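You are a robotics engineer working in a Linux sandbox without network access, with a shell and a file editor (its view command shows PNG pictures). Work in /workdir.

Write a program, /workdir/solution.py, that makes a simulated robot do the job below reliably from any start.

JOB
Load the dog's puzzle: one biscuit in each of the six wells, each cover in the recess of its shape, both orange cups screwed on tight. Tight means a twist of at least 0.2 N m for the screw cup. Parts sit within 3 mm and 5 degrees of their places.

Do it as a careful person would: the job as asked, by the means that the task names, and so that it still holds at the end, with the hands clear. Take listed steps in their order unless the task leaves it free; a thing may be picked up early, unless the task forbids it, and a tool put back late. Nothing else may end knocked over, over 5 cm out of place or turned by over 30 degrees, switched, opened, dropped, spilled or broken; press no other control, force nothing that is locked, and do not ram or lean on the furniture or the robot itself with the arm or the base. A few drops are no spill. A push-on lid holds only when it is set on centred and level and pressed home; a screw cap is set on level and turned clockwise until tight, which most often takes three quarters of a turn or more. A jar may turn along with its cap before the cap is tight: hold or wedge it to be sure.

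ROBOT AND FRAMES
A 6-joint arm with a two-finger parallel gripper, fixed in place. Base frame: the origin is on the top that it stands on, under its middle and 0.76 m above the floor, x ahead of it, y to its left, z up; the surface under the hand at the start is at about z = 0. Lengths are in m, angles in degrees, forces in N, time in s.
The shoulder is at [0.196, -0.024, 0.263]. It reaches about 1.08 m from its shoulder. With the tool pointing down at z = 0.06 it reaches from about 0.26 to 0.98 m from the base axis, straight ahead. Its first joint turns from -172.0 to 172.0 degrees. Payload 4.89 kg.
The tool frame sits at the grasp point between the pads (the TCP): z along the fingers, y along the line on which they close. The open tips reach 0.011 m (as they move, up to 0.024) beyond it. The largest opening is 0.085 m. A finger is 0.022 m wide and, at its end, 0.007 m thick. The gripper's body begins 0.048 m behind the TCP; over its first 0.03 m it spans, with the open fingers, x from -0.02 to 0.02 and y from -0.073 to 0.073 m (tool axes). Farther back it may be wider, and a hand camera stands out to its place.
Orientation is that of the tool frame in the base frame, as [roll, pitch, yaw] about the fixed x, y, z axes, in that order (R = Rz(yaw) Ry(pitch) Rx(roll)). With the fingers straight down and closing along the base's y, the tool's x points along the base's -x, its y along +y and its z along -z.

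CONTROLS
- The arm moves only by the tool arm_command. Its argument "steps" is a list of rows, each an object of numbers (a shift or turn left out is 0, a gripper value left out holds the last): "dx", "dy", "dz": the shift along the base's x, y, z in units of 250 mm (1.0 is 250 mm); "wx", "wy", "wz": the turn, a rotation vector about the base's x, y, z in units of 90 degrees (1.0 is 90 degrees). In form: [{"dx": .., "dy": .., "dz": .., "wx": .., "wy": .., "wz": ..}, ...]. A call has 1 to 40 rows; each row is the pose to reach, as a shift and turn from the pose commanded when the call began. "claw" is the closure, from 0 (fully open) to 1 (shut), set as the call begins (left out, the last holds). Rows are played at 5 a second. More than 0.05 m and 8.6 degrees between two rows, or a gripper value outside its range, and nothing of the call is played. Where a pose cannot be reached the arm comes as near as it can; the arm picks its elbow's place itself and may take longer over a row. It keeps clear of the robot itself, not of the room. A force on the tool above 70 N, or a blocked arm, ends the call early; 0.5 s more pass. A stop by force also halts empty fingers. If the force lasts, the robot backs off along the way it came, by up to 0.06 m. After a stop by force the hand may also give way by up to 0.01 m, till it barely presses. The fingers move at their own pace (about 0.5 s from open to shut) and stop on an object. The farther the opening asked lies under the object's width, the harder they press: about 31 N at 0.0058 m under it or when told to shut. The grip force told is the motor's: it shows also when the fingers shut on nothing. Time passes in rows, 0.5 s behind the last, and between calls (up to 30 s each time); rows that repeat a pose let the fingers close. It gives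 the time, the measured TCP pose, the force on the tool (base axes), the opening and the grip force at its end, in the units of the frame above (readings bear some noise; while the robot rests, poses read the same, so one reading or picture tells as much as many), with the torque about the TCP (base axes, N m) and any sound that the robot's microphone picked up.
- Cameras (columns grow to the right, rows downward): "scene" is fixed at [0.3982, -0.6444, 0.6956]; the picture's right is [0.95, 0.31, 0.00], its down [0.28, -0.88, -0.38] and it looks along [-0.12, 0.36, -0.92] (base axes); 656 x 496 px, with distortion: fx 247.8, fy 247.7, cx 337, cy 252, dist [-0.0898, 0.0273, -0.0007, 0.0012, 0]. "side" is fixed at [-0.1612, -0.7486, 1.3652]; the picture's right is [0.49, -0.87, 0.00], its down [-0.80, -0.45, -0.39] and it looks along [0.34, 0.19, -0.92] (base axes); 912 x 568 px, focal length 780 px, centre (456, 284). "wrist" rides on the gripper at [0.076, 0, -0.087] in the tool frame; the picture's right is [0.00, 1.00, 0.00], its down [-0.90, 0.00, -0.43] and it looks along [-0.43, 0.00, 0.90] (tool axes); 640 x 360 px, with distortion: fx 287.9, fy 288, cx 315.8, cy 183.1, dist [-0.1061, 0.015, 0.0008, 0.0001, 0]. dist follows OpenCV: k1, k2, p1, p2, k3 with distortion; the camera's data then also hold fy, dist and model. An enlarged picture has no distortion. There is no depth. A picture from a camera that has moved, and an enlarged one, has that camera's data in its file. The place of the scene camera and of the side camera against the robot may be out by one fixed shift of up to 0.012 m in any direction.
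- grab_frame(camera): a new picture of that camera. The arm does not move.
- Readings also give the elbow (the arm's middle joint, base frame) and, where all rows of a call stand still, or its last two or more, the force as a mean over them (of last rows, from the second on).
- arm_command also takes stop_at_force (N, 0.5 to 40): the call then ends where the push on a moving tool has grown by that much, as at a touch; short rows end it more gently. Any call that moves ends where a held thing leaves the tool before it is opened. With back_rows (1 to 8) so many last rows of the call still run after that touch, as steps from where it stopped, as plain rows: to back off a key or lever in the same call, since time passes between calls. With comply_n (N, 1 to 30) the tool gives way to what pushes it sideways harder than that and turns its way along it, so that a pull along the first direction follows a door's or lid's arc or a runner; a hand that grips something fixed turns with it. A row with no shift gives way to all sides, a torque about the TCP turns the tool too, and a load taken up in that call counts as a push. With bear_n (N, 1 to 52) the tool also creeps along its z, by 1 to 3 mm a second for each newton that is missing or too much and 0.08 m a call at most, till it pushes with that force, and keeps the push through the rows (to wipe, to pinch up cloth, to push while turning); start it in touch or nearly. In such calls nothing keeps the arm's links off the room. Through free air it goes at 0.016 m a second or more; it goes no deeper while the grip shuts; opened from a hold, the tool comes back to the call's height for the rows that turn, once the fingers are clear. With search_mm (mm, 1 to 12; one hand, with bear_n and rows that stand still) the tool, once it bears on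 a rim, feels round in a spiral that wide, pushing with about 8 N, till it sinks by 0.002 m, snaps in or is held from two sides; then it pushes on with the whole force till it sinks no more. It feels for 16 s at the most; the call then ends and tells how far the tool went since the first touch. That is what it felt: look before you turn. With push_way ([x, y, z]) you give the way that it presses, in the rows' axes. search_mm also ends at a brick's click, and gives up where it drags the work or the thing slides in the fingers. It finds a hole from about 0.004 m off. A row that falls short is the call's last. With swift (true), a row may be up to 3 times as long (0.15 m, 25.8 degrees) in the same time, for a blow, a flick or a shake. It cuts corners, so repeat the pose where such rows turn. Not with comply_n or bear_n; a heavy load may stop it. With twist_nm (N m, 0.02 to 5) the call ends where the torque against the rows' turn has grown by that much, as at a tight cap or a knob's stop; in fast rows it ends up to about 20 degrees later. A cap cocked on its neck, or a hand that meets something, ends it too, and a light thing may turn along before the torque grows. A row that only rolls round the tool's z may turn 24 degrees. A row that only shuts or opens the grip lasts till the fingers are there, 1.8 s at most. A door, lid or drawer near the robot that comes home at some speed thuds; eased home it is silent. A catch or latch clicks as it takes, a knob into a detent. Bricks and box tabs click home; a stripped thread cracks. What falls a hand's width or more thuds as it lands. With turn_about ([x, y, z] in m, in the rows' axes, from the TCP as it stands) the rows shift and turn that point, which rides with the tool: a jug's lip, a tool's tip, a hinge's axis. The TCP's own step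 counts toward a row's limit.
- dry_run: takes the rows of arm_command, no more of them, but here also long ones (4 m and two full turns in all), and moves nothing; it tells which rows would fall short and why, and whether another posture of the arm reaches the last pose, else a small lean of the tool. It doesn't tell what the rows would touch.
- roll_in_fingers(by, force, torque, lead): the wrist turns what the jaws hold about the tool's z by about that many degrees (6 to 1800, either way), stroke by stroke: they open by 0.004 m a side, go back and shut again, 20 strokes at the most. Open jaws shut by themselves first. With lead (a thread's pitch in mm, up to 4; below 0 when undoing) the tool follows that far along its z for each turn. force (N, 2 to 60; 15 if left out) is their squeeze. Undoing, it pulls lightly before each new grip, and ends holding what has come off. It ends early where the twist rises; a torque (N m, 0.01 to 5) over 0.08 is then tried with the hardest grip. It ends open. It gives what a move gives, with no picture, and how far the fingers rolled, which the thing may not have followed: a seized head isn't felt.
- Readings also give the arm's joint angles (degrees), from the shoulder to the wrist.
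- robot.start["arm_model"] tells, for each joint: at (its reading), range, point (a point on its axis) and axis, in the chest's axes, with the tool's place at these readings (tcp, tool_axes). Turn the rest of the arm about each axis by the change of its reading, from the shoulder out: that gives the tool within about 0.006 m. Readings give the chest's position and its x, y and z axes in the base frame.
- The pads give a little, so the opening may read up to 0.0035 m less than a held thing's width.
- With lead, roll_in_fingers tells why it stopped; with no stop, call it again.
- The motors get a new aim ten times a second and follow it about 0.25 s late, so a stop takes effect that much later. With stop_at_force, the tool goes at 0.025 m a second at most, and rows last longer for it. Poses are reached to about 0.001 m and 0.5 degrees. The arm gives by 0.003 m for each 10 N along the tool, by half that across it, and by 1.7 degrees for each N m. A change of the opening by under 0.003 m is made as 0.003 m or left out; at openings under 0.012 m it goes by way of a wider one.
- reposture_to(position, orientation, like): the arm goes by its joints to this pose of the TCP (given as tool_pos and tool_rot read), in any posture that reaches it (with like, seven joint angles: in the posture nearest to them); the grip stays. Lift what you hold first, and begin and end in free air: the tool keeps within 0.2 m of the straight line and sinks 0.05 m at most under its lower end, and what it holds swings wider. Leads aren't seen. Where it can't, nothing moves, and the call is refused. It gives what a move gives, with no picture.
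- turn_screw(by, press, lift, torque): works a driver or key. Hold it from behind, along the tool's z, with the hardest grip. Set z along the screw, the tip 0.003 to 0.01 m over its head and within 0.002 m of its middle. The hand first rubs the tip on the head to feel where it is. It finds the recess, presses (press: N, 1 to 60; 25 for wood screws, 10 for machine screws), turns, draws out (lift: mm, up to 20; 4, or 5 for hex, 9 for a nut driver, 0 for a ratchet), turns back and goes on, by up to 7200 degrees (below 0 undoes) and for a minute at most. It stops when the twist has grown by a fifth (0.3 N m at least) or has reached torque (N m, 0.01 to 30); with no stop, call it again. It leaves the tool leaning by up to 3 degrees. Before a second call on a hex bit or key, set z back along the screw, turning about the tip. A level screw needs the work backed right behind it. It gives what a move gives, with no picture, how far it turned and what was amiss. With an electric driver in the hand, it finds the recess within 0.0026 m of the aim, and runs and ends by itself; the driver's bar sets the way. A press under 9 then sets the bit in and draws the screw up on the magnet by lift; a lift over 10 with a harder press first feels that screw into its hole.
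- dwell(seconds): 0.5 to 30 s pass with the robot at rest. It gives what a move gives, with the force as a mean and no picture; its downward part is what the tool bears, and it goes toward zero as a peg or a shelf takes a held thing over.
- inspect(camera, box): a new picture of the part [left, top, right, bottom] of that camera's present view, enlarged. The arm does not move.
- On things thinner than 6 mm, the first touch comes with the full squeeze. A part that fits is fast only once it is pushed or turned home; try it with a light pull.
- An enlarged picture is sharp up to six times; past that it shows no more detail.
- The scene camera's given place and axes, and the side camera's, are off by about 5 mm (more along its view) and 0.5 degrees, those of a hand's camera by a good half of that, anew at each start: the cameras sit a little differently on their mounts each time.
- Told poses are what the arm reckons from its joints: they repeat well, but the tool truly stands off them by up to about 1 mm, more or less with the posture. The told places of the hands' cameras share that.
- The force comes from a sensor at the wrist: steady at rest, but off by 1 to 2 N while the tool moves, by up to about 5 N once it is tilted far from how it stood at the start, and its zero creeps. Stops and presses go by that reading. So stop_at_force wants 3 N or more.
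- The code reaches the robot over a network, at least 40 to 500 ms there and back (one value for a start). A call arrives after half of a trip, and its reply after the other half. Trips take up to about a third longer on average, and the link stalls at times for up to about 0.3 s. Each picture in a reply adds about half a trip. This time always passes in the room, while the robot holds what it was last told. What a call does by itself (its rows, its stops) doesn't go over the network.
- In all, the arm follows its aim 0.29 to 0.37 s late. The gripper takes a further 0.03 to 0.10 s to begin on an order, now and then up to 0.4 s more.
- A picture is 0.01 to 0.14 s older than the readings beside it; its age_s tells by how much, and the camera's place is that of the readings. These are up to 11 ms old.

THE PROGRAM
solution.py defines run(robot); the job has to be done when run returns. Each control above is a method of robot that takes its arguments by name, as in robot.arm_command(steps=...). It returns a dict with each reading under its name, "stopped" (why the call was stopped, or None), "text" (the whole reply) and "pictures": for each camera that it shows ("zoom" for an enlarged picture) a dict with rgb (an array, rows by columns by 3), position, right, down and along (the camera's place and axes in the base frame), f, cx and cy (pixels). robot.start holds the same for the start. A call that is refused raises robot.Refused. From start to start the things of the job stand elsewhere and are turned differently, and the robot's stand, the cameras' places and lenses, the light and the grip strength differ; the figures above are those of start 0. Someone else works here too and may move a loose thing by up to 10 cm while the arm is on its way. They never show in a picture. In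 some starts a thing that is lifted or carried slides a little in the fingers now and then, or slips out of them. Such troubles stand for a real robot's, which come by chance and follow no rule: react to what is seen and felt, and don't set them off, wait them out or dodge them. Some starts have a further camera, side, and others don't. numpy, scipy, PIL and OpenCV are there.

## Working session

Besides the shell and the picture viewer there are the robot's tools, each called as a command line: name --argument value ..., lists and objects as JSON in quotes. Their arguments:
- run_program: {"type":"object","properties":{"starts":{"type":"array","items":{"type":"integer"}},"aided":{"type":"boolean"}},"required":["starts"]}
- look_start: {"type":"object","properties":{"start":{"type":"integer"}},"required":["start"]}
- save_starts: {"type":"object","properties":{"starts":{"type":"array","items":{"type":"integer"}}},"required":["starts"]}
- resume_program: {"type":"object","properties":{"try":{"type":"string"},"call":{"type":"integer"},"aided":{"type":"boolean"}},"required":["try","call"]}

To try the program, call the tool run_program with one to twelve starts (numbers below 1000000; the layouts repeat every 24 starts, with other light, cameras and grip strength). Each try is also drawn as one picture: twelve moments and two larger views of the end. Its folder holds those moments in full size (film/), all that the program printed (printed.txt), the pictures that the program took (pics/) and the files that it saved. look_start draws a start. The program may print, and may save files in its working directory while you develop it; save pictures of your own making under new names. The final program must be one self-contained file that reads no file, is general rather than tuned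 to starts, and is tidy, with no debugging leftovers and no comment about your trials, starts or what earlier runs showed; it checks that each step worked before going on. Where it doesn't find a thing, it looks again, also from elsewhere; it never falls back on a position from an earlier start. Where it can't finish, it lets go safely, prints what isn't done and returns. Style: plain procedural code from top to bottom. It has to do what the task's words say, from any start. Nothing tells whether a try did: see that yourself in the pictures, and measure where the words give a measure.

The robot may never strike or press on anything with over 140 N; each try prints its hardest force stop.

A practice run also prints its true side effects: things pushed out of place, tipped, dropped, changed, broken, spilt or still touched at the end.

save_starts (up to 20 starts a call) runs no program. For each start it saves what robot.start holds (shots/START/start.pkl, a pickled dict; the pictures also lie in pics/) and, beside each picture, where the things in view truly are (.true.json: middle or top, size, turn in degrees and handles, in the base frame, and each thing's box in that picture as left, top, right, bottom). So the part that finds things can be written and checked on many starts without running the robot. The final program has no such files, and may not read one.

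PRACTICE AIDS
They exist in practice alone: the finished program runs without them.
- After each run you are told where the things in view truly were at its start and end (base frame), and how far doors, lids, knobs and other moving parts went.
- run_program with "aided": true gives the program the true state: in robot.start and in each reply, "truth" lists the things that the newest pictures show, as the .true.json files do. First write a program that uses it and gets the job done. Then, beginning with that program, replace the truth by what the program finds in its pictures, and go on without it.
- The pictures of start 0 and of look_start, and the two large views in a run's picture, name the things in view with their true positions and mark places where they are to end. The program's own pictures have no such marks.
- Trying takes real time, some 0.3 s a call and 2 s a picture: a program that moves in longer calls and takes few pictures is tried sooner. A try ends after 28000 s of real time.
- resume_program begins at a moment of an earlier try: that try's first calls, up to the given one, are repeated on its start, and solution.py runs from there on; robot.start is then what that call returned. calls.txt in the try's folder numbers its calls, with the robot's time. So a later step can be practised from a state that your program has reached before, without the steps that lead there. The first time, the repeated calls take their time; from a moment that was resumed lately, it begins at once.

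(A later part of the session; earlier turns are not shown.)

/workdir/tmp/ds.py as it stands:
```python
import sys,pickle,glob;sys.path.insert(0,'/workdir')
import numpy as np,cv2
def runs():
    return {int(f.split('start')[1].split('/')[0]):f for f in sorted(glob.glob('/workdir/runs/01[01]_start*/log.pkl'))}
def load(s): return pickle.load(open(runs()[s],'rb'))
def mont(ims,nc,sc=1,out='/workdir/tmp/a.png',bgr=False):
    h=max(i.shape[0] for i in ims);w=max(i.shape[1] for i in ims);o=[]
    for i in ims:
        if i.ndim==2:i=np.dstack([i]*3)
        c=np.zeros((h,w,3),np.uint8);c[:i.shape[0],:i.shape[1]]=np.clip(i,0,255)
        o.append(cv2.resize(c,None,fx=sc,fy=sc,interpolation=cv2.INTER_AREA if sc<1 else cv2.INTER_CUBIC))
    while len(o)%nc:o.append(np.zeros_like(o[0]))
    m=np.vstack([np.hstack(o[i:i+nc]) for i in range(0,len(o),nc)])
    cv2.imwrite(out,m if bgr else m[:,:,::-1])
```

run_program --starts '[119,96,97,102,103,104,105,107]' --aided true

```text
start 119: the program ran to its end; ended at 920 s after 419 calls; force stops 0; side effects: none; picture: runs/018_start119/film.png
truly, at the start (base frame, m): dog puzzle middle [0.504, -0.46, 0.024], turned -176.0 degrees; bone biscuit middle [0.174, -0.287, 0.016], turned 151.0 degrees; bone biscuit middle [0.191, -0.458, 0.013], turned 155.0 degrees; bone biscuit middle [0.076, -0.412, 0.011], turned -110.0 degrees; bone biscuit middle [0.095, -0.279, 0.016], turned 71.0 degrees; bone biscuit middle [0.294, -0.335, 0.016], turned 31.0 degrees; bone biscuit middle [0.232, -0.308, 0.016], turned 62.0 degrees; square cover middle [0.925, -0.402, 0.026], turned 0.0 degrees; pentagon cover middle [0.728, -0.348, 0.026], turned 56.0 degrees; round cover middle [0.825, -0.402, 0.026], turned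 0.0 degrees; hexagon cover middle [0.925, -0.298, 0.026], turned 0.0 degrees; screw cup middle [0.721, -0.475, 0.017], turned -151.0 degrees; screw cup middle [0.763, -0.25, 0.022], turned 173.0 degrees; pepper mill middle [0.521, 0.08, 0.09], turned 96.0 degrees; pillar candle middle [0.608, 0.085, 0.067], turned 0.0 degrees; drinking glass middle [0.432, 0.085, 0.055], turned 90.0 degrees
truly, at the end (base frame, m): dog puzzle middle [0.503, -0.458, 0.024], turned -176.0 degrees; bone biscuit middle [0.587, -0.406, 0.015], turned -177.0 degrees; bone biscuit middle [0.411, -0.42, 0.015], turned -174.0 degrees; bone biscuit middle [0.418, -0.509, 0.015], turned -54.0 degrees; bone biscuit middle [0.5, -0.413, 0.015], turned 131.0 degrees; bone biscuit middle [0.505, -0.505, 0.015], turned 34.0 degrees; bone biscuit middle [0.594, -0.498, 0.015], turned 95.0 degrees; square cover middle [0.593, -0.498, 0.045], turned -87.0 degrees; pentagon cover middle [0.416, -0.506, 0.045], turned 40.0 degrees; round cover middle [0.587, -0.408, 0.045], turned 1.0 degrees; hexagon cover middle [0.412, -0.418, 0.045], turned -56.0 degrees; screw cup middle [0.5, -0.413, 0.048], turned 37.0 degrees; screw cup middle [0.505, -0.503, 0.048], turned -18.0 degrees; leaflet middle [0.448, -0.087, 0.133], turned -5.0 degrees
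The puzzle is loaded.

start 96: the program ran to its end; ended at 712 s after 390 calls; force stops 0; side effects: none; picture: runs/018_start96/film.png
truly, at the start (base frame, m): dog puzzle middle [0.329, -0.508, 0.024], turned -85.0 degrees; bone biscuit middle [0.331, -0.182, 0.016], turned 133.0 degrees; bone biscuit middle [0.204, -0.285, 0.006], turned -162.0 degrees; bone biscuit middle [0.41, -0.092, 0.016], turned -1.0 degrees; bone biscuit middle [0.229, -0.089, 0.011], turned -92.0 degrees; bone biscuit middle [0.232, -0.166, 0.015], turned 57.0 degrees; bone biscuit middle [0.285, -0.239, 0.016], turned 74.0 degrees; square cover middle [0.298, -0.925, 0.026], turned -90.0 degrees; pentagon cover middle [0.323, -0.714, 0.026], turned -8.0 degrees; round cover middle [0.319, -0.802, 0.026], turned -172.0 degrees; hexagon cover middle [0.402, -0.925, 0.026], turned -90.0 degrees; screw cup middle [0.208, -0.767, 0.012], turned -128.0 degrees; screw cup middle [0.402, -0.825, 0.022], turned -90.0 degrees
truly, at the end (base frame, m): dog puzzle middle [0.327, -0.507, 0.024], turned -85.0 degrees; bone biscuit middle [0.29, -0.597, 0.015], turned 134.0 degrees; bone biscuit middle [0.373, -0.506, 0.015], turned -135.0 degrees; bone biscuit middle [0.379, -0.591, 0.015], turned -21.0 degrees; bone biscuit middle [0.271, -0.424, 0.015], turned -81.0 degrees; bone biscuit middle [0.368, -0.417, 0.015], turned 75.0 degrees; bone biscuit middle [0.282, -0.51, 0.015], turned 69.0 degrees; square cover middle [0.364, -0.415, 0.045], turned -85.0 degrees; pentagon cover middle [0.379, -0.587, 0.045], turned -13.0 degrees; round cover middle [0.275, -0.423, 0.045], turned -166.0 degrees; hexagon cover middle [0.29, -0.598, 0.045], turned -145.0 degrees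; screw cup middle [0.282, -0.51, 0.048], turned 66.0 degrees; screw cup middle [0.372, -0.503, 0.048], turned 100.0 degrees; leaflet middle [0.601, -0.478, 0.133], turned -89.0 degrees; biscuit board middle [0.335, -0.196, 0.005], turned -91.0 degrees; cover board middle [0.35, -0.825, 0.005], turned -90.0 degrees
The puzzle is loaded.

start 97: the program ran to its end; ended at 856 s after 448 calls; force stops 0; side effects: none; picture: runs/018_start97/film.png
truly, at the start (base frame, m): dog puzzle middle [0.513, -0.367, 0.024], turned 1.0 degrees; bone biscuit middle [0.11, -0.329, 0.016], turned 96.0 degrees; bone biscuit middle [0.117, -0.415, 0.016], turned 132.0 degrees; bone biscuit middle [0.325, -0.491, 0.006], turned -80.0 degrees; bone biscuit middle [0.187, -0.464, 0.012], turned 114.0 degrees; bone biscuit middle [0.165, -0.307, 0.016], turned -40.0 degrees; bone biscuit middle [0.27, -0.493, 0.006], turned 21.0 degrees; square cover middle [0.925, -0.402, 0.026], turned 0.0 degrees; pentagon cover middle [0.737, -0.306, 0.026], turned -44.0 degrees; round cover middle [0.825, -0.402, 0.026], turned 0.0 degrees; hexagon cover middle [0.925, -0.298, 0.026], turned 0.0 degrees; screw cup middle [0.732, -0.45, 0.022], turned 137.0 degrees; screw cup middle [0.825, -0.298, 0.022], turned 0.0 degrees; biscuit board middle [0.215, -0.35, 0.005], turned 0.0 degrees; leaflet middle [0.492, -0.104, 0.133], turned -5.0 degrees
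truly, at the end (base frame, m): dog puzzle middle [0.512, -0.366, 0.024], turned 1.0 degrees; bone biscuit middle [0.424, -0.323, 0.015], turned 154.0 degrees; bone biscuit middle [0.513, -0.41, 0.015], turned -84.0 degrees; bone biscuit middle [0.601, -0.409, 0.015], turned -60.0 degrees; bone biscuit middle [0.425, -0.411, 0.015], turned 147.0 degrees; bone biscuit middle [0.601, -0.321, 0.015], turned 10.0 degrees; bone biscuit middle [0.512, -0.321, 0.015], turned 64.0 degrees; square cover middle [0.424, -0.321, 0.045], turned 1.0 degrees; pentagon cover middle [0.6, -0.317, 0.045], turned 1.0 degrees; round cover middle [0.425, -0.412, 0.045], turned -32.0 degrees; hexagon cover middle [0.601, -0.409, 0.045], turned 1.0 degrees; screw cup middle [0.512, -0.321, 0.048], turned -23.0 degrees; screw cup middle [0.513, -0.411, 0.048], turned 155.0 degrees; leaflet middle [0.491, -0.101, 0.133], turned -5.0 degrees
At the hexagon well: the biscuit is no longer where it was.
At the near neck well: the biscuit slipped out of the fingers.
The puzzle is loaded.

start 102: the program ran to its end; ended at 926 s after 471 calls; force stops 0; side effects: none; picture: runs/018_start102/film.png
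truly, at the start (base frame, m): dog puzzle middle [0.58, 0.156, 0.024], turned 45.0 degrees; bone biscuit middle [0.297, -0.106, 0.016], turned 91.0 degrees; bone biscuit middle [0.445, -0.115, 0.016], turned -27.0 degrees; bone biscuit middle [0.285, -0.174, 0.012], turned 52.0 degrees; bone biscuit middle [0.501, -0.109, 0.006], turned 134.0 degrees; bone biscuit middle [0.351, -0.158, 0.016], turned 85.0 degrees; bone biscuit middle [0.539, -0.071, 0.006], turned 16.0 degrees; square cover middle [0.709, 0.469, 0.021], turned -43.0 degrees; pentagon cover middle [0.645, 0.384, 0.023], turned -44.0 degrees; round cover middle [0.847, 0.212, 0.016], turned 69.0 degrees; hexagon cover middle [0.829, 0.479, 0.026], turned 45.0 degrees; screw cup middle [0.813, 0.311, 0.022], turned -5.0 degrees; screw cup middle [0.759, 0.408, 0.022], turned 45.0 degrees; leaflet middle [0.379, 0.281, 0.133], turned 44.0 degrees; pepper mill middle [0.272, 0.463, 0.09], turned 145.0 degrees; drinking glass middle [0.246, 0.371, 0.055], turned 135.0 degrees
truly, at the end (base frame, m): dog puzzle middle [0.578, 0.156, 0.024], turned 45.0 degrees; bone biscuit middle [0.483, 0.125, 0.015], turned 109.0 degrees; bone biscuit middle [0.672, 0.186, 0.015], turned 19.0 degrees; bone biscuit middle [0.548, 0.062, 0.015], turned 138.0 degrees; bone biscuit middle [0.545, 0.188, 0.015], turned 160.0 degrees; bone biscuit middle [0.608, 0.249, 0.015], turned 137.0 degrees; bone biscuit middle [0.609, 0.125, 0.015], turned 50.0 degrees; square cover middle [0.484, 0.125, 0.045], turned -45.0 degrees; pentagon cover middle [0.612, 0.25, 0.045], turned -99.0 degrees; round cover middle [0.547, 0.062, 0.045], turned 68.0 degrees; hexagon cover middle [0.672, 0.186, 0.045], turned -15.0 degrees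; screw cup middle [0.609, 0.124, 0.048], turned 166.0 degrees; screw cup middle [0.546, 0.187, 0.048], turned -129.0 degrees; leaflet middle [0.376, 0.284, 0.133], turned 44.0 degrees
At the pentagon well: the biscuit is no longer where it was.
At the square well: the biscuit slipped out of the fingers.
The puzzle is loaded.

start 103: the program ran to its end; ended at 1420 s after 696 calls; force stops 0; side effects: none; picture: runs/018_start103/film.png
truly, at the start (base frame, m): dog puzzle middle [0.507, -0.36, 0.024], turned -4.0 degrees; bone biscuit middle [0.044, -0.41, 0.006], turned 0.0 degrees; bone biscuit middle [0.144, -0.382, 0.016], turned -56.0 degrees; bone biscuit middle [0.111, -0.313, 0.016], turned 104.0 degrees; bone biscuit middle [0.236, -0.381, 0.016], turned -82.0 degrees; bone biscuit middle [0.198, -0.495, 0.006], turned 111.0 degrees; bone biscuit middle [0.292, -0.35, 0.016], turned -180.0 degrees; square cover middle [0.925, -0.402, 0.026], turned 0.0 degrees; pentagon cover middle [0.725, -0.295, 0.026], turned 0.0 degrees; round cover middle [0.809, -0.299, 0.026], turned 85.0 degrees; hexagon cover middle [0.925, -0.298, 0.026], turned 0.0 degrees; screw cup middle [0.764, -0.376, 0.022], turned 5.0 degrees; screw cup middle [0.793, -0.487, 0.012], turned -168.0 degrees; leaflet middle [0.44, -0.134, 0.133], turned 1.0 degrees; biscuit board middle [0.215, -0.35, 0.005], turned 0.0 degrees; pepper mill middle [0.52, 0.085, 0.09], turned 100.0 degrees
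truly, at the end (base frame, m): dog puzzle middle [0.505, -0.359, 0.024], turned -4.0 degrees; bone biscuit middle [0.044, -0.408, 0.006], turned 8.0 degrees; bone biscuit middle [0.596, -0.32, 0.015], turned 1.0 degrees; bone biscuit middle [0.589, -0.41, 0.015], turned 150.0 degrees; bone biscuit middle [0.507, -0.315, 0.015], turned -31.0 degrees; bone biscuit middle [0.421, -0.308, 0.015], turned 149.0 degrees; bone biscuit middle [0.502, -0.404, 0.015], turned 180.0 degrees; square cover middle [0.421, -0.308, 0.045], turned -4.0 degrees; pentagon cover middle [0.596, -0.317, 0.045], turned -4.0 degrees; round cover middle [0.809, -0.299, 0.026], turned 85.0 degrees; hexagon cover middle [0.59, -0.41, 0.045], turned -4.0 degrees; screw cup middle [0.502, -0.404, 0.048], turned -180.0 degrees; screw cup middle [0.508, -0.314, 0.048], turned 0.0 degrees; leaflet middle [0.441, -0.133, 0.133], turned 1.0 degrees
At the round well: there is no clear way to bring the biscuit to its place.
At the round well: there is no clear way to bring the biscuit to its place.
At the round well: there is no clear way to bring the biscuit to its place.
At the round well: there is no clear way to bring the biscuit to its place.
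At the round well: there is no clear way to bring the biscuit to its place.
At the round well: there is no clear way to bring the biscuit to its place.
At the round well: there is no clear way to bring the biscuit to its place.
At the round well: there is no clear way to bring the biscuit to its place.
At the round well: the fingers missed the biscuit.
At the round well: there is no clear way to bring the biscuit to its place.
At the round well: there is no clear way to bring the biscuit to its place.
At the round well: there is no clear way to bring the biscuit to its place.
At the round well: there is no clear way to bring the biscuit to its place.
At the round well: there is no clear way to bring the biscuit to its place.
At the near neck well: the cup is not screwed down tight.
Not done: the biscuit of the round well.
Not done: the cover of the round well.

start 104: the program ran to its end; ended at 931 s after 517 calls; force stops 0; side effects: none; picture: runs/018_start104/film.png
truly, at the start (base frame, m): dog puzzle middle [0.52, -0.35, 0.024], turned 0.0 degrees; bone biscuit middle [0.073, -0.238, 0.006], turned 94.0 degrees; bone biscuit middle [0.273, -0.493, 0.006], turned 94.0 degrees; bone biscuit middle [0.054, -0.465, 0.006], turned -148.0 degrees; bone biscuit middle [0.202, -0.356, 0.016], turned -28.0 degrees; bone biscuit middle [0.119, -0.464, 0.012], turned 89.0 degrees; bone biscuit middle [0.347, -0.352, 0.013], turned -65.0 degrees; square cover middle [0.925, -0.402, 0.026], turned 0.0 degrees; pentagon cover middle [0.752, -0.49, 0.016], turned -36.0 degrees; round cover middle [0.825, -0.402, 0.026], turned 0.0 degrees; hexagon cover middle [0.925, -0.298, 0.026], turned 0.0 degrees; screw cup middle [0.733, -0.343, 0.022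], turned 123.0 degrees; screw cup middle [0.825, -0.298, 0.022], turned 0.0 degrees; pepper mill middle [0.52, 0.062, 0.09], turned 99.0 degrees; drinking glass middle [0.436, 0.081, 0.055], turned 89.0 degrees; pillar candle middle [0.608, 0.085, 0.067], turned 0.0 degrees
truly, at the end (base frame, m): dog puzzle middle [0.519, -0.348, 0.024], turned 0.0 degrees; bone biscuit middle [0.519, -0.304, 0.015], turned 150.0 degrees; bone biscuit middle [0.608, -0.391, 0.015], turned 108.0 degrees; bone biscuit middle [0.52, -0.393, 0.015], turned -84.0 degrees; bone biscuit middle [0.607, -0.303, 0.015], turned 34.0 degrees; bone biscuit middle [0.431, -0.303, 0.015], turned 154.0 degrees; bone biscuit middle [0.347, -0.352, 0.013], turned -65.0 degrees; square cover middle [0.431, -0.303, 0.045], turned -90.0 degrees; pentagon cover middle [0.607, -0.3, 0.045], turned -1.0 degrees; round cover middle [0.825, -0.402, 0.026], turned 0.0 degrees; hexagon cover middle [0.607, -0.393, 0.045], turned 0.0 degrees; screw cup middle [0.519, -0.303, 0.048], turned -53.0 degrees; screw cup middle [0.519, -0.393, 0.048], turned 155.0 degrees; leaflet middle [0.435, -0.099, 0.133], turned -1.0 degrees
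At the near neck well: the biscuit is no longer where it was.
At the round well: there is no clear way to take the biscuit.
At the round well: there is no clear way to take the biscuit.
At the round well: there is no clear way to take the biscuit.
At the round well: there is no clear way to take the biscuit.
At the round well: there is no clear way to take the biscuit.
At the round well: there is no clear way to take the biscuit.
At the round well: there is no clear way to take the biscuit.
At the round well: there is no clear way to take the biscuit.
At the round well: there is no clear way to take the biscuit.
At the round well: there is no clear way to take the biscuit.
At the round well: there is no clear way to take the biscuit.
At the round well: there is no clear way to take the biscuit.
At the round well: there is no clear way to take the biscuit.
At the round well: there is no clear way to take the biscuit.
At the near neck well: the cup is not screwed down tight.
Not done: the biscuit of the round well.
Not done: the cover of the round well.

start 105: the program ran to its end; ended at 940 s after 478 calls; force stops 0; side effects: none; picture: runs/018_start105/film.png
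truly, at the start (base frame, m): dog puzzle middle [0.52, -0.35, 0.024], turned 0.0 degrees; bone biscuit middle [0.059, -0.406, 0.006], turned 120.0 degrees; bone biscuit middle [0.15, -0.387, 0.016], turned -41.0 degrees; bone biscuit middle [0.272, -0.423, 0.016], turned 147.0 degrees; bone biscuit middle [0.125, -0.28, 0.016], turned 18.0 degrees; bone biscuit middle [0.107, -0.492, 0.006], turned 103.0 degrees; bone biscuit middle [0.221, -0.351, 0.016], turned 18.0 degrees; square cover middle [0.713, -0.492, 0.016], turned 9.0 degrees; pentagon cover middle [0.725, -0.294, 0.026], turned 0.0 degrees; round cover middle [0.825, -0.402, 0.026], turned 0.0 degrees; hexagon cover middle [0.925, -0.298, 0.026], turned 0.0 degrees; screw cup middle [0.725, -0.402, 0.022], turned 0.0 degrees; screw cup middle [0.825, -0.298, 0.022], turned 0.0 degrees; pillar candle middle [0.608, 0.085, 0.067], turned 0.0 degrees; pepper mill middle [0.522, 0.054, 0.09], turned 104.0 degrees; pillar candle middle [0.698, 0.087, 0.047], turned -7.0 degrees
truly, at the end (base frame, m): dog puzzle middle [0.518, -0.349, 0.024], turned 0.0 degrees; bone biscuit middle [0.431, -0.393, 0.015], turned 129.0 degrees; bone biscuit middle [0.43, -0.304, 0.015], turned 4.0 degrees; bone biscuit middle [0.518, -0.393, 0.015], turned 179.0 degrees; bone biscuit middle [0.606, -0.393, 0.015], turned 64.0 degrees; bone biscuit middle [0.521, -0.3, 0.015], turned 141.0 degrees; bone biscuit middle [0.61, -0.306, 0.015], turned 65.0 degrees; square cover middle [0.431, -0.303, 0.045], turned 0.0 degrees; pentagon cover middle [0.607, -0.301, 0.045], turned 0.0 degrees; round cover middle [0.431, -0.394, 0.045], turned -40.0 degrees; hexagon cover middle [0.607, -0.394, 0.045], turned 0.0 degrees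; screw cup middle [0.518, -0.304, 0.048], turned -174.0 degrees; screw cup middle [0.518, -0.394, 0.048], turned 149.0 degrees; leaflet middle [0.468, -0.128, 0.133], turned 0.0 degrees
At the round well: the biscuit is no longer where it was.
The puzzle is loaded.

start 107: the program ran to its end; ended at 1272 s after 624 calls; force stops 0; side effects: none; picture: runs/018_start107/film.png
truly, at the start (base frame, m): dog puzzle middle [0.58, 0.156, 0.024], turned 45.0 degrees; bone biscuit middle [0.368, -0.205, 0.014], turned 126.0 degrees; bone biscuit middle [0.581, -0.045, 0.006], turned -31.0 degrees; bone biscuit middle [0.275, -0.201, 0.006], turned 80.0 degrees; bone biscuit middle [0.356, -0.037, 0.016], turned 63.0 degrees; bone biscuit middle [0.392, 0.023, 0.016], turned 57.0 degrees; bone biscuit middle [0.46, -0.001, 0.016], turned 81.0 degrees; square cover middle [0.903, 0.405, 0.026], turned 45.0 degrees; pentagon cover middle [0.651, 0.386, 0.024], turned -148.0 degrees; round cover middle [0.816, 0.195, 0.016], turned 104.0 degrees; hexagon cover middle [0.829, 0.479, 0.026], turned 45.0 degrees; screw cup middle [0.738, 0.317, 0.022], turned 57.0 degrees; screw cup middle [0.759, 0.408, 0.022], turned 45.0 degrees; leaflet middle [0.382, 0.346, 0.133], turned 44.0 degrees; cover board middle [0.795, 0.371, 0.005], turned 45.0 degrees
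truly, at the end (base frame, m): dog puzzle middle [0.576, 0.155, 0.024], turned 45.0 degrees; bone biscuit middle [0.482, 0.127, 0.015], turned -168.0 degrees; bone biscuit middle [0.544, 0.191, 0.015], turned -8.0 degrees; bone biscuit middle [0.274, -0.202, 0.006], turned 88.0 degrees; bone biscuit middle [0.67, 0.186, 0.015], turned 109.0 degrees; bone biscuit middle [0.606, 0.249, 0.015], turned 79.0 degrees; bone biscuit middle [0.608, 0.123, 0.015], turned 109.0 degrees; square cover middle [0.482, 0.124, 0.045], turned 45.0 degrees; pentagon cover middle [0.606, 0.246, 0.045], turned -171.0 degrees; round cover middle [0.816, 0.195, 0.016], turned 104.0 degrees; hexagon cover middle [0.669, 0.186, 0.045], turned 46.0 degrees; screw cup middle [0.544, 0.187, 0.048], turned -104.0 degrees; screw cup middle [0.608, 0.123, 0.048], turned -153.0 degrees; leaflet middle [0.382, 0.346, 0.133], turned 44.0 degrees; biscuit board middle [0.364, -0.06, 0.005], turned 45.0 degrees; cover board middle [0.795, 0.371, 0.005], turned 45.0 degrees
At the near neck well: the biscuit is no longer where it was.
At the round well: there is no clear way to bring the biscuit to its place.
At the round well: there is no clear way to bring the biscuit to its place.
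At the round well: there is no clear way to bring the biscuit to its place.
At the round well: there is no clear way to bring the biscuit to its place.
At the round well: there is no clear way to bring the biscuit to its place.
At the round well: there is no clear way to bring the biscuit to its place.
At the round well: there is no clear way to bring the biscuit to its place.
At the round well: there is no clear way to bring the biscuit to its place.
At the round well: there is no clear way to bring the biscuit to its place.
At the round well: there is no clear way to bring the biscuit to its place.
At the round well: there is no clear way to bring the biscuit to its place.
At the round well: there is no clear way to bring the biscuit to its place.
At the round well: the biscuit slipped out of the fingers.
At the round well: there is no clear way to bring the biscuit to its place.
At the near neck well: the cup is not screwed down tight.
Not done: the biscuit of the round well.
Not done: the cover of the round well.
```

```bash
cd /workdir; for s in 103 104 107; do echo == $s; grep -nE 'FAILED|!!|top_over|END' runs/018_start$s/log.txt | cut -c1-220 | head -50; done
```

```text
== 103
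276:   FAILED line_up there is no clear way to bring the biscuit to its place
300:   FAILED line_up there is no clear way to bring the biscuit to its place
324:   FAILED line_up there is no clear way to bring the biscuit to its place
357:   FAILED line_up there is no clear way to bring the biscuit to its place
381:   FAILED line_up there is no clear way to bring the biscuit to its place
407:   FAILED line_up there is no clear way to bring the biscuit to its place
431:   FAILED line_up there is no clear way to bring the biscuit to its place
455:   FAILED line_up there is no clear way to bring the biscuit to its place
486:   FAILED take the fingers missed the biscuit
508:   FAILED line_up there is no clear way to bring the biscuit to its place
533:   !! #417 arm_command tool_pos: [0.0554, -0.4078, 0.0498] moment: [-0.17, 0.08, 0.05] opening: 0.0128 grasp_force: 2.6 stopped in row 3: the held thing left the tool; the commanded pose is now the measured one
535:   FAILED line_up there is no clear way to bring the biscuit to its place
559:   FAILED line_up there is no clear way to bring the biscuit to its place
583:   FAILED line_up there is no clear way to bring the biscuit to its place
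609:   FAILED line_up there is no clear way to bring the biscuit to its place
647:  top_over square -0.9
684:  top_over pentagon -0.2
721:  top_over hexagon -0.2
756:  !! #587 roll_in_fingers tool_pos: [0.5092, -0.315, 0.0613] mean force: [-0.08, 0.07, 0.04] moment: [-0.04, 0.03, 0.0] opening: 0.0732 grasp_force: 0.1 hardest press of base, trunk or arm so far: 32 N fingers rolled
769:  top_over far neck -0.1
806:  !! #627 roll_in_fingers tool_pos: [0.5029, -0.405, 0.0648] mean force: [-0.16, -0.02, -0.75] moment: [-0.01, -0.02, -0.01] opening: 0.0721 grasp_force: 0.0 hardest press of base, trunk or arm so far: 32 N fingers r
831:  top_over near neck 1.9
832:  FAILED screw_cup the cup is not screwed down tight
839:  !! #660 roll_in_fingers tool_pos: [0.5019, -0.4039, 0.0601] mean force: [0.56, -0.33, -0.56] moment: [0.03, 0.08, 0.0] opening: 0.0724 grasp_force: 0.1 hardest press of base, trunk or arm so far: 32 N fingers rolle
854:  top_over near neck -0.5
869: END robot 1419.6 real 2032 cpu 98 calls 696 pics 134
== 104
191:   FAILED take the biscuit is no longer where it was
285:    FAILED approach there is no clear way to take the biscuit
312:    FAILED approach there is no clear way to take the biscuit
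330:    FAILED approach there is no clear way to take the biscuit
348:    FAILED approach there is no clear way to take the biscuit
366:    FAILED approach there is no clear way to take the biscuit
384:    FAILED approach there is no clear way to take the biscuit
402:    FAILED approach there is no clear way to take the biscuit
420:    FAILED approach there is no clear way to take the biscuit
438:    FAILED approach there is no clear way to take the biscuit
456:    FAILED approach there is no clear way to take the biscuit
474:    FAILED approach there is no clear way to take the biscuit
492:    FAILED approach there is no clear way to take the biscuit
510:    FAILED approach there is no clear way to take the biscuit
528:    FAILED approach there is no clear way to take the biscuit
560:  !! #321 arm_command tool_pos: [0.4328, -0.3027, 0.0672] mean force: [-1.93, 2.29, 4.77] moment: [-0.06, -0.08, 0.04] opening: 0.0172 grasp_force: 15.8 the tool went since the first touch: [-0.0007, 0.0009, -0.0052]
563:  top_over square -0.1
600:  top_over pentagon 0.5
633:  !! #374 arm_command tool_pos: [0.6076, -0.3925, 0.0665] mean force: [-2.19, 1.79, 5.04] moment: [-0.2, -0.09, 0.03] opening: 0.0172 grasp_force: 15.6 the tool went since the first touch: [-0.0012, 0.0003, -0.0068] 
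636:  top_over hexagon -0.0
671:  !! #405 roll_in_fingers tool_pos: [0.5192, -0.3037, 0.0614] mean force: [-0.66, 0.68, -0.7] moment: [-0.15, -0.15, 0.01] opening: 0.0728 grasp_force: 0.1 fingers rolled: 481.0 strokes: 7 stopped: the twist at the w
686:  top_over far neck -0.0
727:  !! #450 roll_in_fingers tool_pos: [0.5194, -0.3929, 0.065] mean force: [-0.62, 0.06, -0.85] moment: [-0.07, -0.13, 0.01] opening: 0.0715 grasp_force: 0.0 fingers rolled: 259.0 strokes: 4 stopped: the twist at the w
752:  top_over near neck 2.4
753:  FAILED screw_cup the cup is not screwed down tight
760:  !! #483 roll_in_fingers tool_pos: [0.5188, -0.3923, 0.0602] mean force: [-0.5, 0.12, -0.86] moment: [-0.05, -0.08, 0.03] opening: 0.0723 grasp_force: 0.0 fingers rolled: 209.0 strokes: 5 stopped: the twist at the w
773:  top_over near neck 0.0
788: END robot 931.0 real 1466 cpu 105 calls 517 pics 135
== 107
119:   FAILED take the biscuit is no longer where it was
226:   FAILED line_up there is no clear way to bring the biscuit to its place
256:   FAILED line_up there is no clear way to bring the biscuit to its place
280:   FAILED line_up there is no clear way to bring the biscuit to its place
304:   FAILED line_up there is no clear way to bring the biscuit to its place
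334:   FAILED line_up there is no clear way to bring the biscuit to its place
364:   FAILED line_up there is no clear way to bring the biscuit to its place
388:   FAILED line_up there is no clear way to bring the biscuit to its place
456:   FAILED line_up there is no clear way to bring the biscuit to its place
480:   FAILED line_up there is no clear way to bring the biscuit to its place
504:   FAILED line_up there is no clear way to bring the biscuit to its place
528:   FAILED line_up there is no clear way to bring the biscuit to its place
552:   FAILED line_up there is no clear way to bring the biscuit to its place
575:   !! #406 arm_command tool_pos: [0.2736, -0.2121, 0.0503] moment: [-0.17, -0.1, -0.08] opening: 0.0148 grasp_force: 0.0 stopped in row 3: the held thing left the tool; the commanded pose is now the measured one
576:   FAILED take the biscuit slipped out of the fingers
606:   FAILED line_up there is no clear way to bring the biscuit to its place
642:  top_over square -0.4
681:  !! #480 arm_command tool_pos: [0.6087, 0.2496, 0.0653] mean force: [-0.13, 1.24, 6.63] moment: [-0.06, 0.15, -0.02] opening: 0.0172 grasp_force: 17.2 the tool went since the first touch: [-0.001, -0.0005, -0.0053] 
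684:  top_over pentagon 0.7
719:  top_over hexagon 0.8
754:  !! #536 roll_in_fingers tool_pos: [0.545, 0.1868, 0.0626] mean force: [0.39, 0.8, -0.76] moment: [-0.1, 0.09, -0.01] opening: 0.072 grasp_force: 0.0 fingers rolled: 519.0 strokes: 8 stopped: the twist at the wrist 
769:  top_over far neck 0.1
804:  !! #576 roll_in_fingers tool_pos: [0.6087, 0.1241, 0.0651] mean force: [0.81, 0.79, -0.3] moment: [-0.09, 0.14, 0.0] opening: 0.072 grasp_force: 0.1 fingers rolled: 261.0 strokes: 5 stopped: the twist at the wrist 
829:  top_over near neck 2.5
830:  FAILED screw_cup the cup is not screwed down tight
837:  !! #609 roll_in_fingers tool_pos: [0.6076, 0.1244, 0.0611] mean force: [1.04, 0.84, -1.15] moment: [-0.08, 0.12, 0.0] opening: 0.0724 grasp_force: 0.1 fingers rolled: 204.0 strokes: 4 stopped: the twist at the wris
850:  top_over near neck -0.1
852: END robot 1271.4 real 1776 cpu 97 calls 624 pics 130
```

```bash
cd /workdir && sed -n 250,302p runs/018_start103/log.txt | cut -c1-230; echo ======; sed -n 200,228p runs/018_start107/log.txt | cut -c1-230; echo =====; sed -n 262,312p runs/018_start104/log.txt | cut -c1-230
```

```text
    refine puzzle (<506.4 -359.7 -0.5 y-3.5 t0.0>,0.8868)
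    refine puzzle (<506.4 -359.7 -0.3 y-3.5 t0.0>,0.8868)
   search sunk biscuit (v207) (<421.7 -309.1 8.7 y149.3 t0.0>,0.7517)
   refine sunk biscuit (<421.8 -309.2 8.7 y149.9 t0.0>,0.8235)
  holds_biscuit square True
 [386s #208] load_biscuit round
  [386s #208] take biscuit
   [386s #208] survey [  43.  -410.9    0. ] 0.2
    look_at True [-95.2   0.4   0.1  -0.8 -15.  -93. ]
    note_parts bis(43,-412 0.78) cup(760,-378 0.83) cup(793,-486 0.82) hex(924,-298 0.80) pen(724,-298 0.78) rou(808,-300 0.78) squ(924,-402 0.75) cup(406,-394 0.42) bis(644,-343 0.32) bis(641,-392 0.31)
    -> survey True
    search biscuit (v212) (<42.7 -409.4 -1.6 y-0.4 t3.9>,0.7623)
    refine biscuit (<43.2 -409.8 -0.6 y-0.3 t1.1>,0.8235)
    search biscuit (v212) (<43.1 -410.0 0.0 y-0.2 t0.0>,0.7601)
    refine biscuit (<43.1 -410.0 0.0 y-0.2 t0.0>,0.8235)
   measure_part True
   approach (ends,<43.1 -413.2 26.8 y89.8 t16.0>) [-108.3    0.4    0.    15.3   -4.9  -17.4]
    search biscuit (v212,v215) (<43.0 -408.9 0.2 y-0.1 t6.3>,0.7888)
    refine biscuit (<43.1 -409.8 0.5 y-0.2 t1.6>,0.9032)
    search biscuit (v212,v215) (<43.0 -410.1 0.0 y-0.3 t0.0>,0.7871)
    refine biscuit (<43.1 -410.1 0.0 y-0.3 t0.0>,0.9032)
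   measure_part True
   approach (ends,<43.1 -413.3 26.8 y89.7 t16.0>) [-108.3    0.4    0.    15.3   -4.9  -17.3]
   feel_to False goal <43.1 -413.3 26.8 y89.7 t16.0> at <43.1 -413.3 26.8 y89.7 t16.0> F [-0.6, 0.6, -0.8]
   set_opening 0.0383 -> 0.04 3.7N
  [408s #220] line_up fn
   FAILED line_up there is no clear way to bring the biscuit to its place
 feel_to True goal <43.1 -413.3 23.8 y89.7 t16.0> at <44.0 -413.2 26.2 y89.6 t16.3> F [-1.1, 0.6, -1.1]
 set_opening 0.0530 -> 0.0528 0.0N
 [418s #226] load_biscuit round
  [418s #226] take biscuit
   [418s #226] survey [  44.  -409.9   -0.5] 0.2
    look_at True [-95.1   0.4   0.1  -0.8 -15.  -93. ]
    note_parts bis(43,-410 0.78) cup(760,-378 0.83) cup(793,-486 0.82) hex(924,-298 0.80) pen(724,-298 0.78) rou(808,-300 0.78) squ(924,-402 0.75) cup(406,-394 0.42) bis(644,-343 0.32) bis(641,-392 0.31)
    -> survey True
    search biscuit (v230) (<44.4 -409.2 -0.6 y1.2 t7.3>,0.7771)
    refine biscuit (<43.4 -410.0 -0.5 y1.2 t0.8>,0.8235)
    search biscuit (v230) (<43.3 -410.0 0.0 y1.3 t0.0>,0.7799)
    refine biscuit (<43.3 -410.1 0.0 y1.2 t0.0>,0.8235)
   measure_part True
   approach (ends,<43.4 -413.3 26.8 y-88.8 t16.0>) [-108.     0.4    0.    15.1   -5.2  161.5]
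    search biscuit (v230,v234) (<43.1 -410.3 -0.5 y1.0 t0.9>,0.6601)
    refine biscuit (<43.1 -410.1 -0.4 y1.3 t0.2>,0.9032)
    search biscuit (v230,v234) (<43.3 -410.1 0.0 y1.4 t0.0>,0.6007)
    refine biscuit (<43.2 -410.2 0.0 y1.3 t0.0>,0.9032)
   measure_part True
   approach (ends,<43.2 -413.4 26.8 y-88.7 t16.0>) [-108.     0.4    0.    15.1   -5.2  161.4]
   feel_to False goal <43.2 -413.4 26.8 y-88.7 t16.0> at <43.2 -413.4 26.8 y-88.7 t16.0> F [-0.6, 0.5, -0.1]
   set_opening 0.0383 -> 0.0404 3.3N
  [447s #239] line_up fn
   FAILED line_up there is no clear way to bring the biscuit to its place
 feel_to True goal <43.2 -413.4 23.8 y-88.7 t16.0> at <43.9 -413.4 26.0 y-88.7 t16.1> F [-0.9, 0.5, -0.6]
 set_opening 0.0530 -> 0.0528 0.1N
======
    refine puzzle (<579.3 156.4 -0.2 y45.0 t0.0>,0.88)
    refine puzzle (<579.3 156.3 -0.2 y45.0 t0.0>,0.88)
   search sunk biscuit (v139) (<548.5 192.4 8.8 y173.4 t0.0>,0.3477)
   refine sunk biscuit (<548.3 192.6 8.8 y172.2 t0.0>,0.6176)
  holds_biscuit far neck True
 [250s #140] load_biscuit round
  [250s #140] take biscuit
   [250s #140] survey [ 273.1 -198.5    0.4] 0.2
    look_at True [-89.7   0.2   0.1  11.   10.2  42.3]
    note_parts bis(275,-200 0.71) bis(364,-202 0.51) hex(829,480 0.79) cup(737,319 0.79) cup(756,410 0.79) squ(903,405 0.74) pen(647,387 0.69) cup(552,49 0.43)
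    -> survey True
    search biscuit (v144) (<273.7 -201.3 -0.1 y79.6 t8.4>,0.7302)
    refine biscuit (<275.3 -200.3 0.3 y79.6 t1.5>,0.8235)
    search biscuit (v144) (<275.1 -200.6 0.0 y79.7 t0.0>,0.7489)
    refine biscuit (<275.2 -200.6 0.0 y79.6 t0.0>,0.8235)
   measure_part True
   approach (ends,<275.2 -200.6 27.6 y-10.4 t0.0>) [-70.1   0.3   0.    0.   -0.  120.3]
    search biscuit (v144,v147) (<275.5 -200.5 -0.2 y79.6 t1.5>,0.8019)
    refine biscuit (<275.2 -200.6 -0.2 y79.6 t0.2>,0.9032)
    search biscuit (v144,v147) (<275.2 -200.6 0.0 y79.6 t0.0>,0.79)
    refine biscuit (<275.3 -200.5 0.0 y79.6 t0.0>,0.9032)
   measure_part True
   approach (ends,<275.3 -200.5 27.6 y-10.4 t0.0>) [-70.1   0.3   0.    0.   -0.  120.3]
   feel_to False goal <275.3 -200.5 27.6 y-10.4 t0.0> at <275.3 -200.5 27.6 y-10.4 t0.0> F [0.9, -0.2, -0.5]
   set_opening 0.0383 -> 0.04 3.7N
  [276s #152] line_up fn
   FAILED line_up there is no clear way to bring the biscuit to its place
 feel_to True goal <275.3 -200.5 24.6 y-10.4 t0.0> at <275.8 -201.6 26.8 y-10.3 t0.4> F [0.4, 0.1, -0.9]
 set_opening 0.0530 -> 0.0528 0.0N
=====
   look_at True [-41.7   0.5   0.1  -0.7 -15.  -92.5]
    refine puzzle (<521.0 -348.6 0.1 y0.1 t0.0>,0.88)
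    refine puzzle (<521.1 -348.7 -0.2 y0.1 t0.0>,0.88)
   search sunk biscuit (v198) (<433.0 -303.4 8.8 y153.3 t0.0>,0.8033)
   refine sunk biscuit (<432.8 -303.4 8.8 y153.7 t0.0>,0.8235)
  holds_biscuit square True
 [342s #199] load_biscuit round
  [342s #199] take biscuit
   [342s #199] survey [ 337.9 -350.     3.1] 0.2
    look_at True [-54.2   0.4   0.1  -0.7 -15.  -92.7]
    note_parts bis(345,-351 0.45) cup(826,-294 0.81) cup(731,-342 0.81) rou(826,-403 0.80) hex(926,-297 0.80) pen(751,-492 0.78) squ(927,-401 0.74) bis(660,-366 0.31)
    -> survey True
    search biscuit (v203) (<345.5 -350.3 3.4 y116.1 t28.5>,0.3992)
    refine biscuit (<345.1 -350.5 8.3 y115.5 t28.4>,0.8235)
    search biscuit (v203) (<351.4 -350.6 0.0 y113.3 t0.0>,0.1985)
    refine biscuit (<351.6 -350.5 0.0 y114.2 t0.0>,0.6912)
   measure_part True
   look_at True [-71.3   0.4   0.1 -14.1   5.2 -19.7]
    search biscuit (v203,v206) (<344.5 -350.5 7.9 y114.9 t32.0>,0.4227)
    refine biscuit (<345.4 -350.5 7.4 y115.4 t27.8>,0.9032)
    search biscuit (v203,v206) (<351.2 -350.6 0.0 y113.9 t0.0>,0.142)
    refine biscuit (<351.4 -350.5 0.0 y114.9 t0.0>,0.5565)
   measure_part True
    FAILED approach there is no clear way to take the biscuit
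 [351s #206] load_biscuit round
  [351s #206] take biscuit
   [351s #206] survey [ 659.7 -366.4    0.4] 0.2
    look_at True [-40.9   0.7   0.1  14.8  -2.4  -9.1]
    note_parts cup(734,-342 0.79) cup(826,-294 0.81) rou(826,-403 0.80) hex(926,-297 0.80) pen(751,-492 0.78) squ(927,-401 0.74) bis(345,-351 0.45)
    -> survey True
    search biscuit (v210) (<651.6 -371.7 7.6 y90.1 t6.4>,0.08044)
    refine biscuit (<651.4 -372.4 9.9 y90.0 t9.1>,0.1324)
    search biscuit (v210) (<651.2 -364.3 36.0 y93.0 t0.0>,0.08564)
    refine biscuit (<650.9 -363.5 36.0 y90.2 t0.0>,0.1324)
   measure_part False
   [357s #210] survey [ 345.4 -350.5    7.4] 0.2
    look_at True [-64.6   0.5   0.1  14.6  -3.5 -13.3]
    note_parts bis(344,-351 0.46) cup(826,-294 0.81) rou(826,-403 0.80) hex(926,-297 0.80) cup(734,-342 0.79) pen(751,-492 0.78) squ(927,-401 0.74)
    -> survey True
    search biscuit (v214) (<345.2 -351.2 4.1 y115.2 t30.5>,0.4043)
    refine biscuit (<345.3 -350.7 7.9 y115.4 t28.6>,0.8235)
    search biscuit (v214) (<351.2 -350.8 0.0 y114.3 t0.0>,0.199)
    refine biscuit (<351.3 -350.7 0.0 y115.4 t0.0>,0.75)
   measure_part True
   look_at True [-71.2   0.4   0.1 -14.1   5.2 -19.7]
    search biscuit (v214,v217) (<344.7 -350.8 8.0 y115.3 t31.2>,0.4427)
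    refine biscuit (<345.5 -350.8 7.3 y115.4 t27.8>,0.9032)
    search biscuit (v214,v217) (<350.9 -350.8 0.0 y119.2 t0.0>,0.137)
    refine biscuit (<351.2 -351.0 0.0 y118.0 t0.0>,0.5161)
   measure_part True
    FAILED approach there is no clear way to take the biscuit
```

```bash
cd /workdir/tmp && cat lib.py sh.py ed.py; cat t24.py; python sh.py 018_start104 3 0.6 202 203 205 206 214 217
```

```text
import sys,glob,types,pickle,json,os,time
from ds import *
src=''.join(open(f).read() for f in sorted(glob.glob('/workdir/src/[a-y]_*.py')))
exec(compile(src,'sol','exec'),globals())
np.set_printoptions(precision=2,suppress=True,linewidth=200)
def run_dir(name): return sorted(glob.glob(f'/workdir/runs/{name}*'))[-1]
def dump(name):
    d=run_dir(name); D=pickle.load(open(d+'/dump.pkl','rb'))
    P=[f for f in sorted(glob.glob(d+'/pics/*.png'),key=lambda f:int(os.path.basename(f).split('_')[0])) if 'wrist' in f or 'zoom' in f]
    js=[json.load(open(f[:-4]+'.json')) for f in P]
    k=0
    for e in D:
        for j in range(k,len(P)):
            c=js[j]; c=c.get('camera',c) if isinstance(c.get('camera'),dict) else c
            if np.allclose(c['position'],e['pic']['position'],atol=2e-4) and abs(c['f']-e['pic']['f'])<1: e['file']=P[j];k=j+1;break
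    return D
def restore(e,start=None):
    vars(W).update(random=np.random.default_rng(0),mount_error=e['he'],puzzle=e['puzzle'],card=e['card'],props=dict(e['props']),prop_scores={},white=e['white'],
       parts=[SimpleNamespace(kind=k,pose=p,score=s,well=w,misses=[]) for k,p,s,w in e['parts']],held=None,fell_at=None,dropped=False,puzzle_home=None,opening=e['opening'],reading=e['tool'],tool=e['tool'],mountings=[],grip=e['grip'])
    if not hasattr(W,'arm'): W.arm=arm_measures(pickle.load(open('/workdir/shots/0/start.pkl','rb')))
    if e['held']: W.held=min((p for p in W.parts if p.kind==e['held']),key=lambda p:(p.well is not None,-p.score))
    rgb=cv2.imread(e['file'])[:,:,::-1].copy()
    v=make_view({**e['pic'],'rgb':rgb});v.rgb=rgb;return v
def draw(v,model,pose,im=None,col=(255,0,255),screens=[]):
    im=v.rgb.copy() if im is None else im
    e=unhidden(EDGES[model],pose,v,screens);p=apply(pose,e[:,:3]);n=e[:,3:6]@pose[:3,:3].T
    for q in project(v,p[facing_right(e,p,n,v)]):cv2.circle(im,(int(q[0]*8),int(q[1]*8)),12,col,-1,cv2.LINE_AA,3)
    return im
def yaw_of(p):return np.degrees(np.arctan2(p[1,0],p[0,0]))
def wrap(a,p=360):return (a+p/2)%p-p/2
def fp(x): return f"<{x[0,3]*1e3:.1f} {x[1,3]*1e3:.1f} {x[2,3]*1e3:.1f} y{yaw_of(x):.1f} t{min(tilt_of(x),180-tilt_of(x)):.1f}>"
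# sh.py run ncol scale n1 n2 ... (ranges a-b)
from lib import *
D=dump(sys.argv[1]); want=[]
for a in sys.argv[4:]:
    lo,hi=(a.split('-')*2)[:2] if '-' in a else (a,a)
    want+=[e for e in D if int(lo)<=e['n']<=int(hi) and 'file' in e]
ims=[]
for e in want:
    im=cv2.imread(e['file'])[:,:,::-1].copy(); im=cv2.resize(im,(640,360),interpolation=cv2.INTER_AREA)
    cv2.putText(im,f"{e['n']} {e['stack'][-1] if e['stack'] else ''}",(5,25),0,0.8,(255,255,0),2); ims.append(im)
mont(ims,int(sys.argv[2]),float(sys.argv[3]))
def sub(f,a,b):
    f='/workdir/src/'+[x for x in __import__('os').listdir('/workdir/src') if x.startswith(f+'_')][0]
    s=open(f).read(); assert s.count(a)==1,(f,s.count(a),a); open(f,'w').write(s.replace(a,b))
def subfn(f,name,new):
    import re
    f='/workdir/src/'+[x for x in __import__('os').listdir('/workdir/src') if x.startswith(f+'_')][0]
    s=open(f).read(); i=s.index(f'def {name}('); m=re.search(r'\n\n\n(?=\S)|\n*\Z',s[i:]); 
    open(f,'w').write(s[:i]+new.strip('\n')+s[i+m.start():] if new else s[:i]+s[i+m.end():])
from lib import *
D=dump('017_start95')
e=[e for e in D if e['n']==480][0]; v=restore(e)
p=SimpleNamespace(kind='square',pose=shift(.9242,-.401,.01),score=1,well=None,misses=[])
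W.parts=[q for q in W.parts if distance(q.pose,p.pose)>0.015]
t0=time.time(); g=grasps_for(p); print(len(g),time.time()-t0)
for h,pose in g[:8]: 
    so=pose@shift(z=-STAND_OFF)
    print(posture_of(pose),plan_route(so,0.036) is not None)
e=[e for e in D if e['n']==169][0]; v=restore(e)
p=SimpleNamespace(kind='biscuit',pose=shift(.095,-.2786,.01)@turn(z=71.7),score=1,well=None,misses=[])
W.parts=[q for q in W.parts if distance(q.pose,p.pose)>0.015]
t0=time.time(); g=grasps_for(p); print(len(g),time.time()-t0)
for h,pose in g: print(h.width,posture_of(pose),clearance(pose@shift(z=-STAND_OFF),hand_spheres(.053),obstacles()))
```

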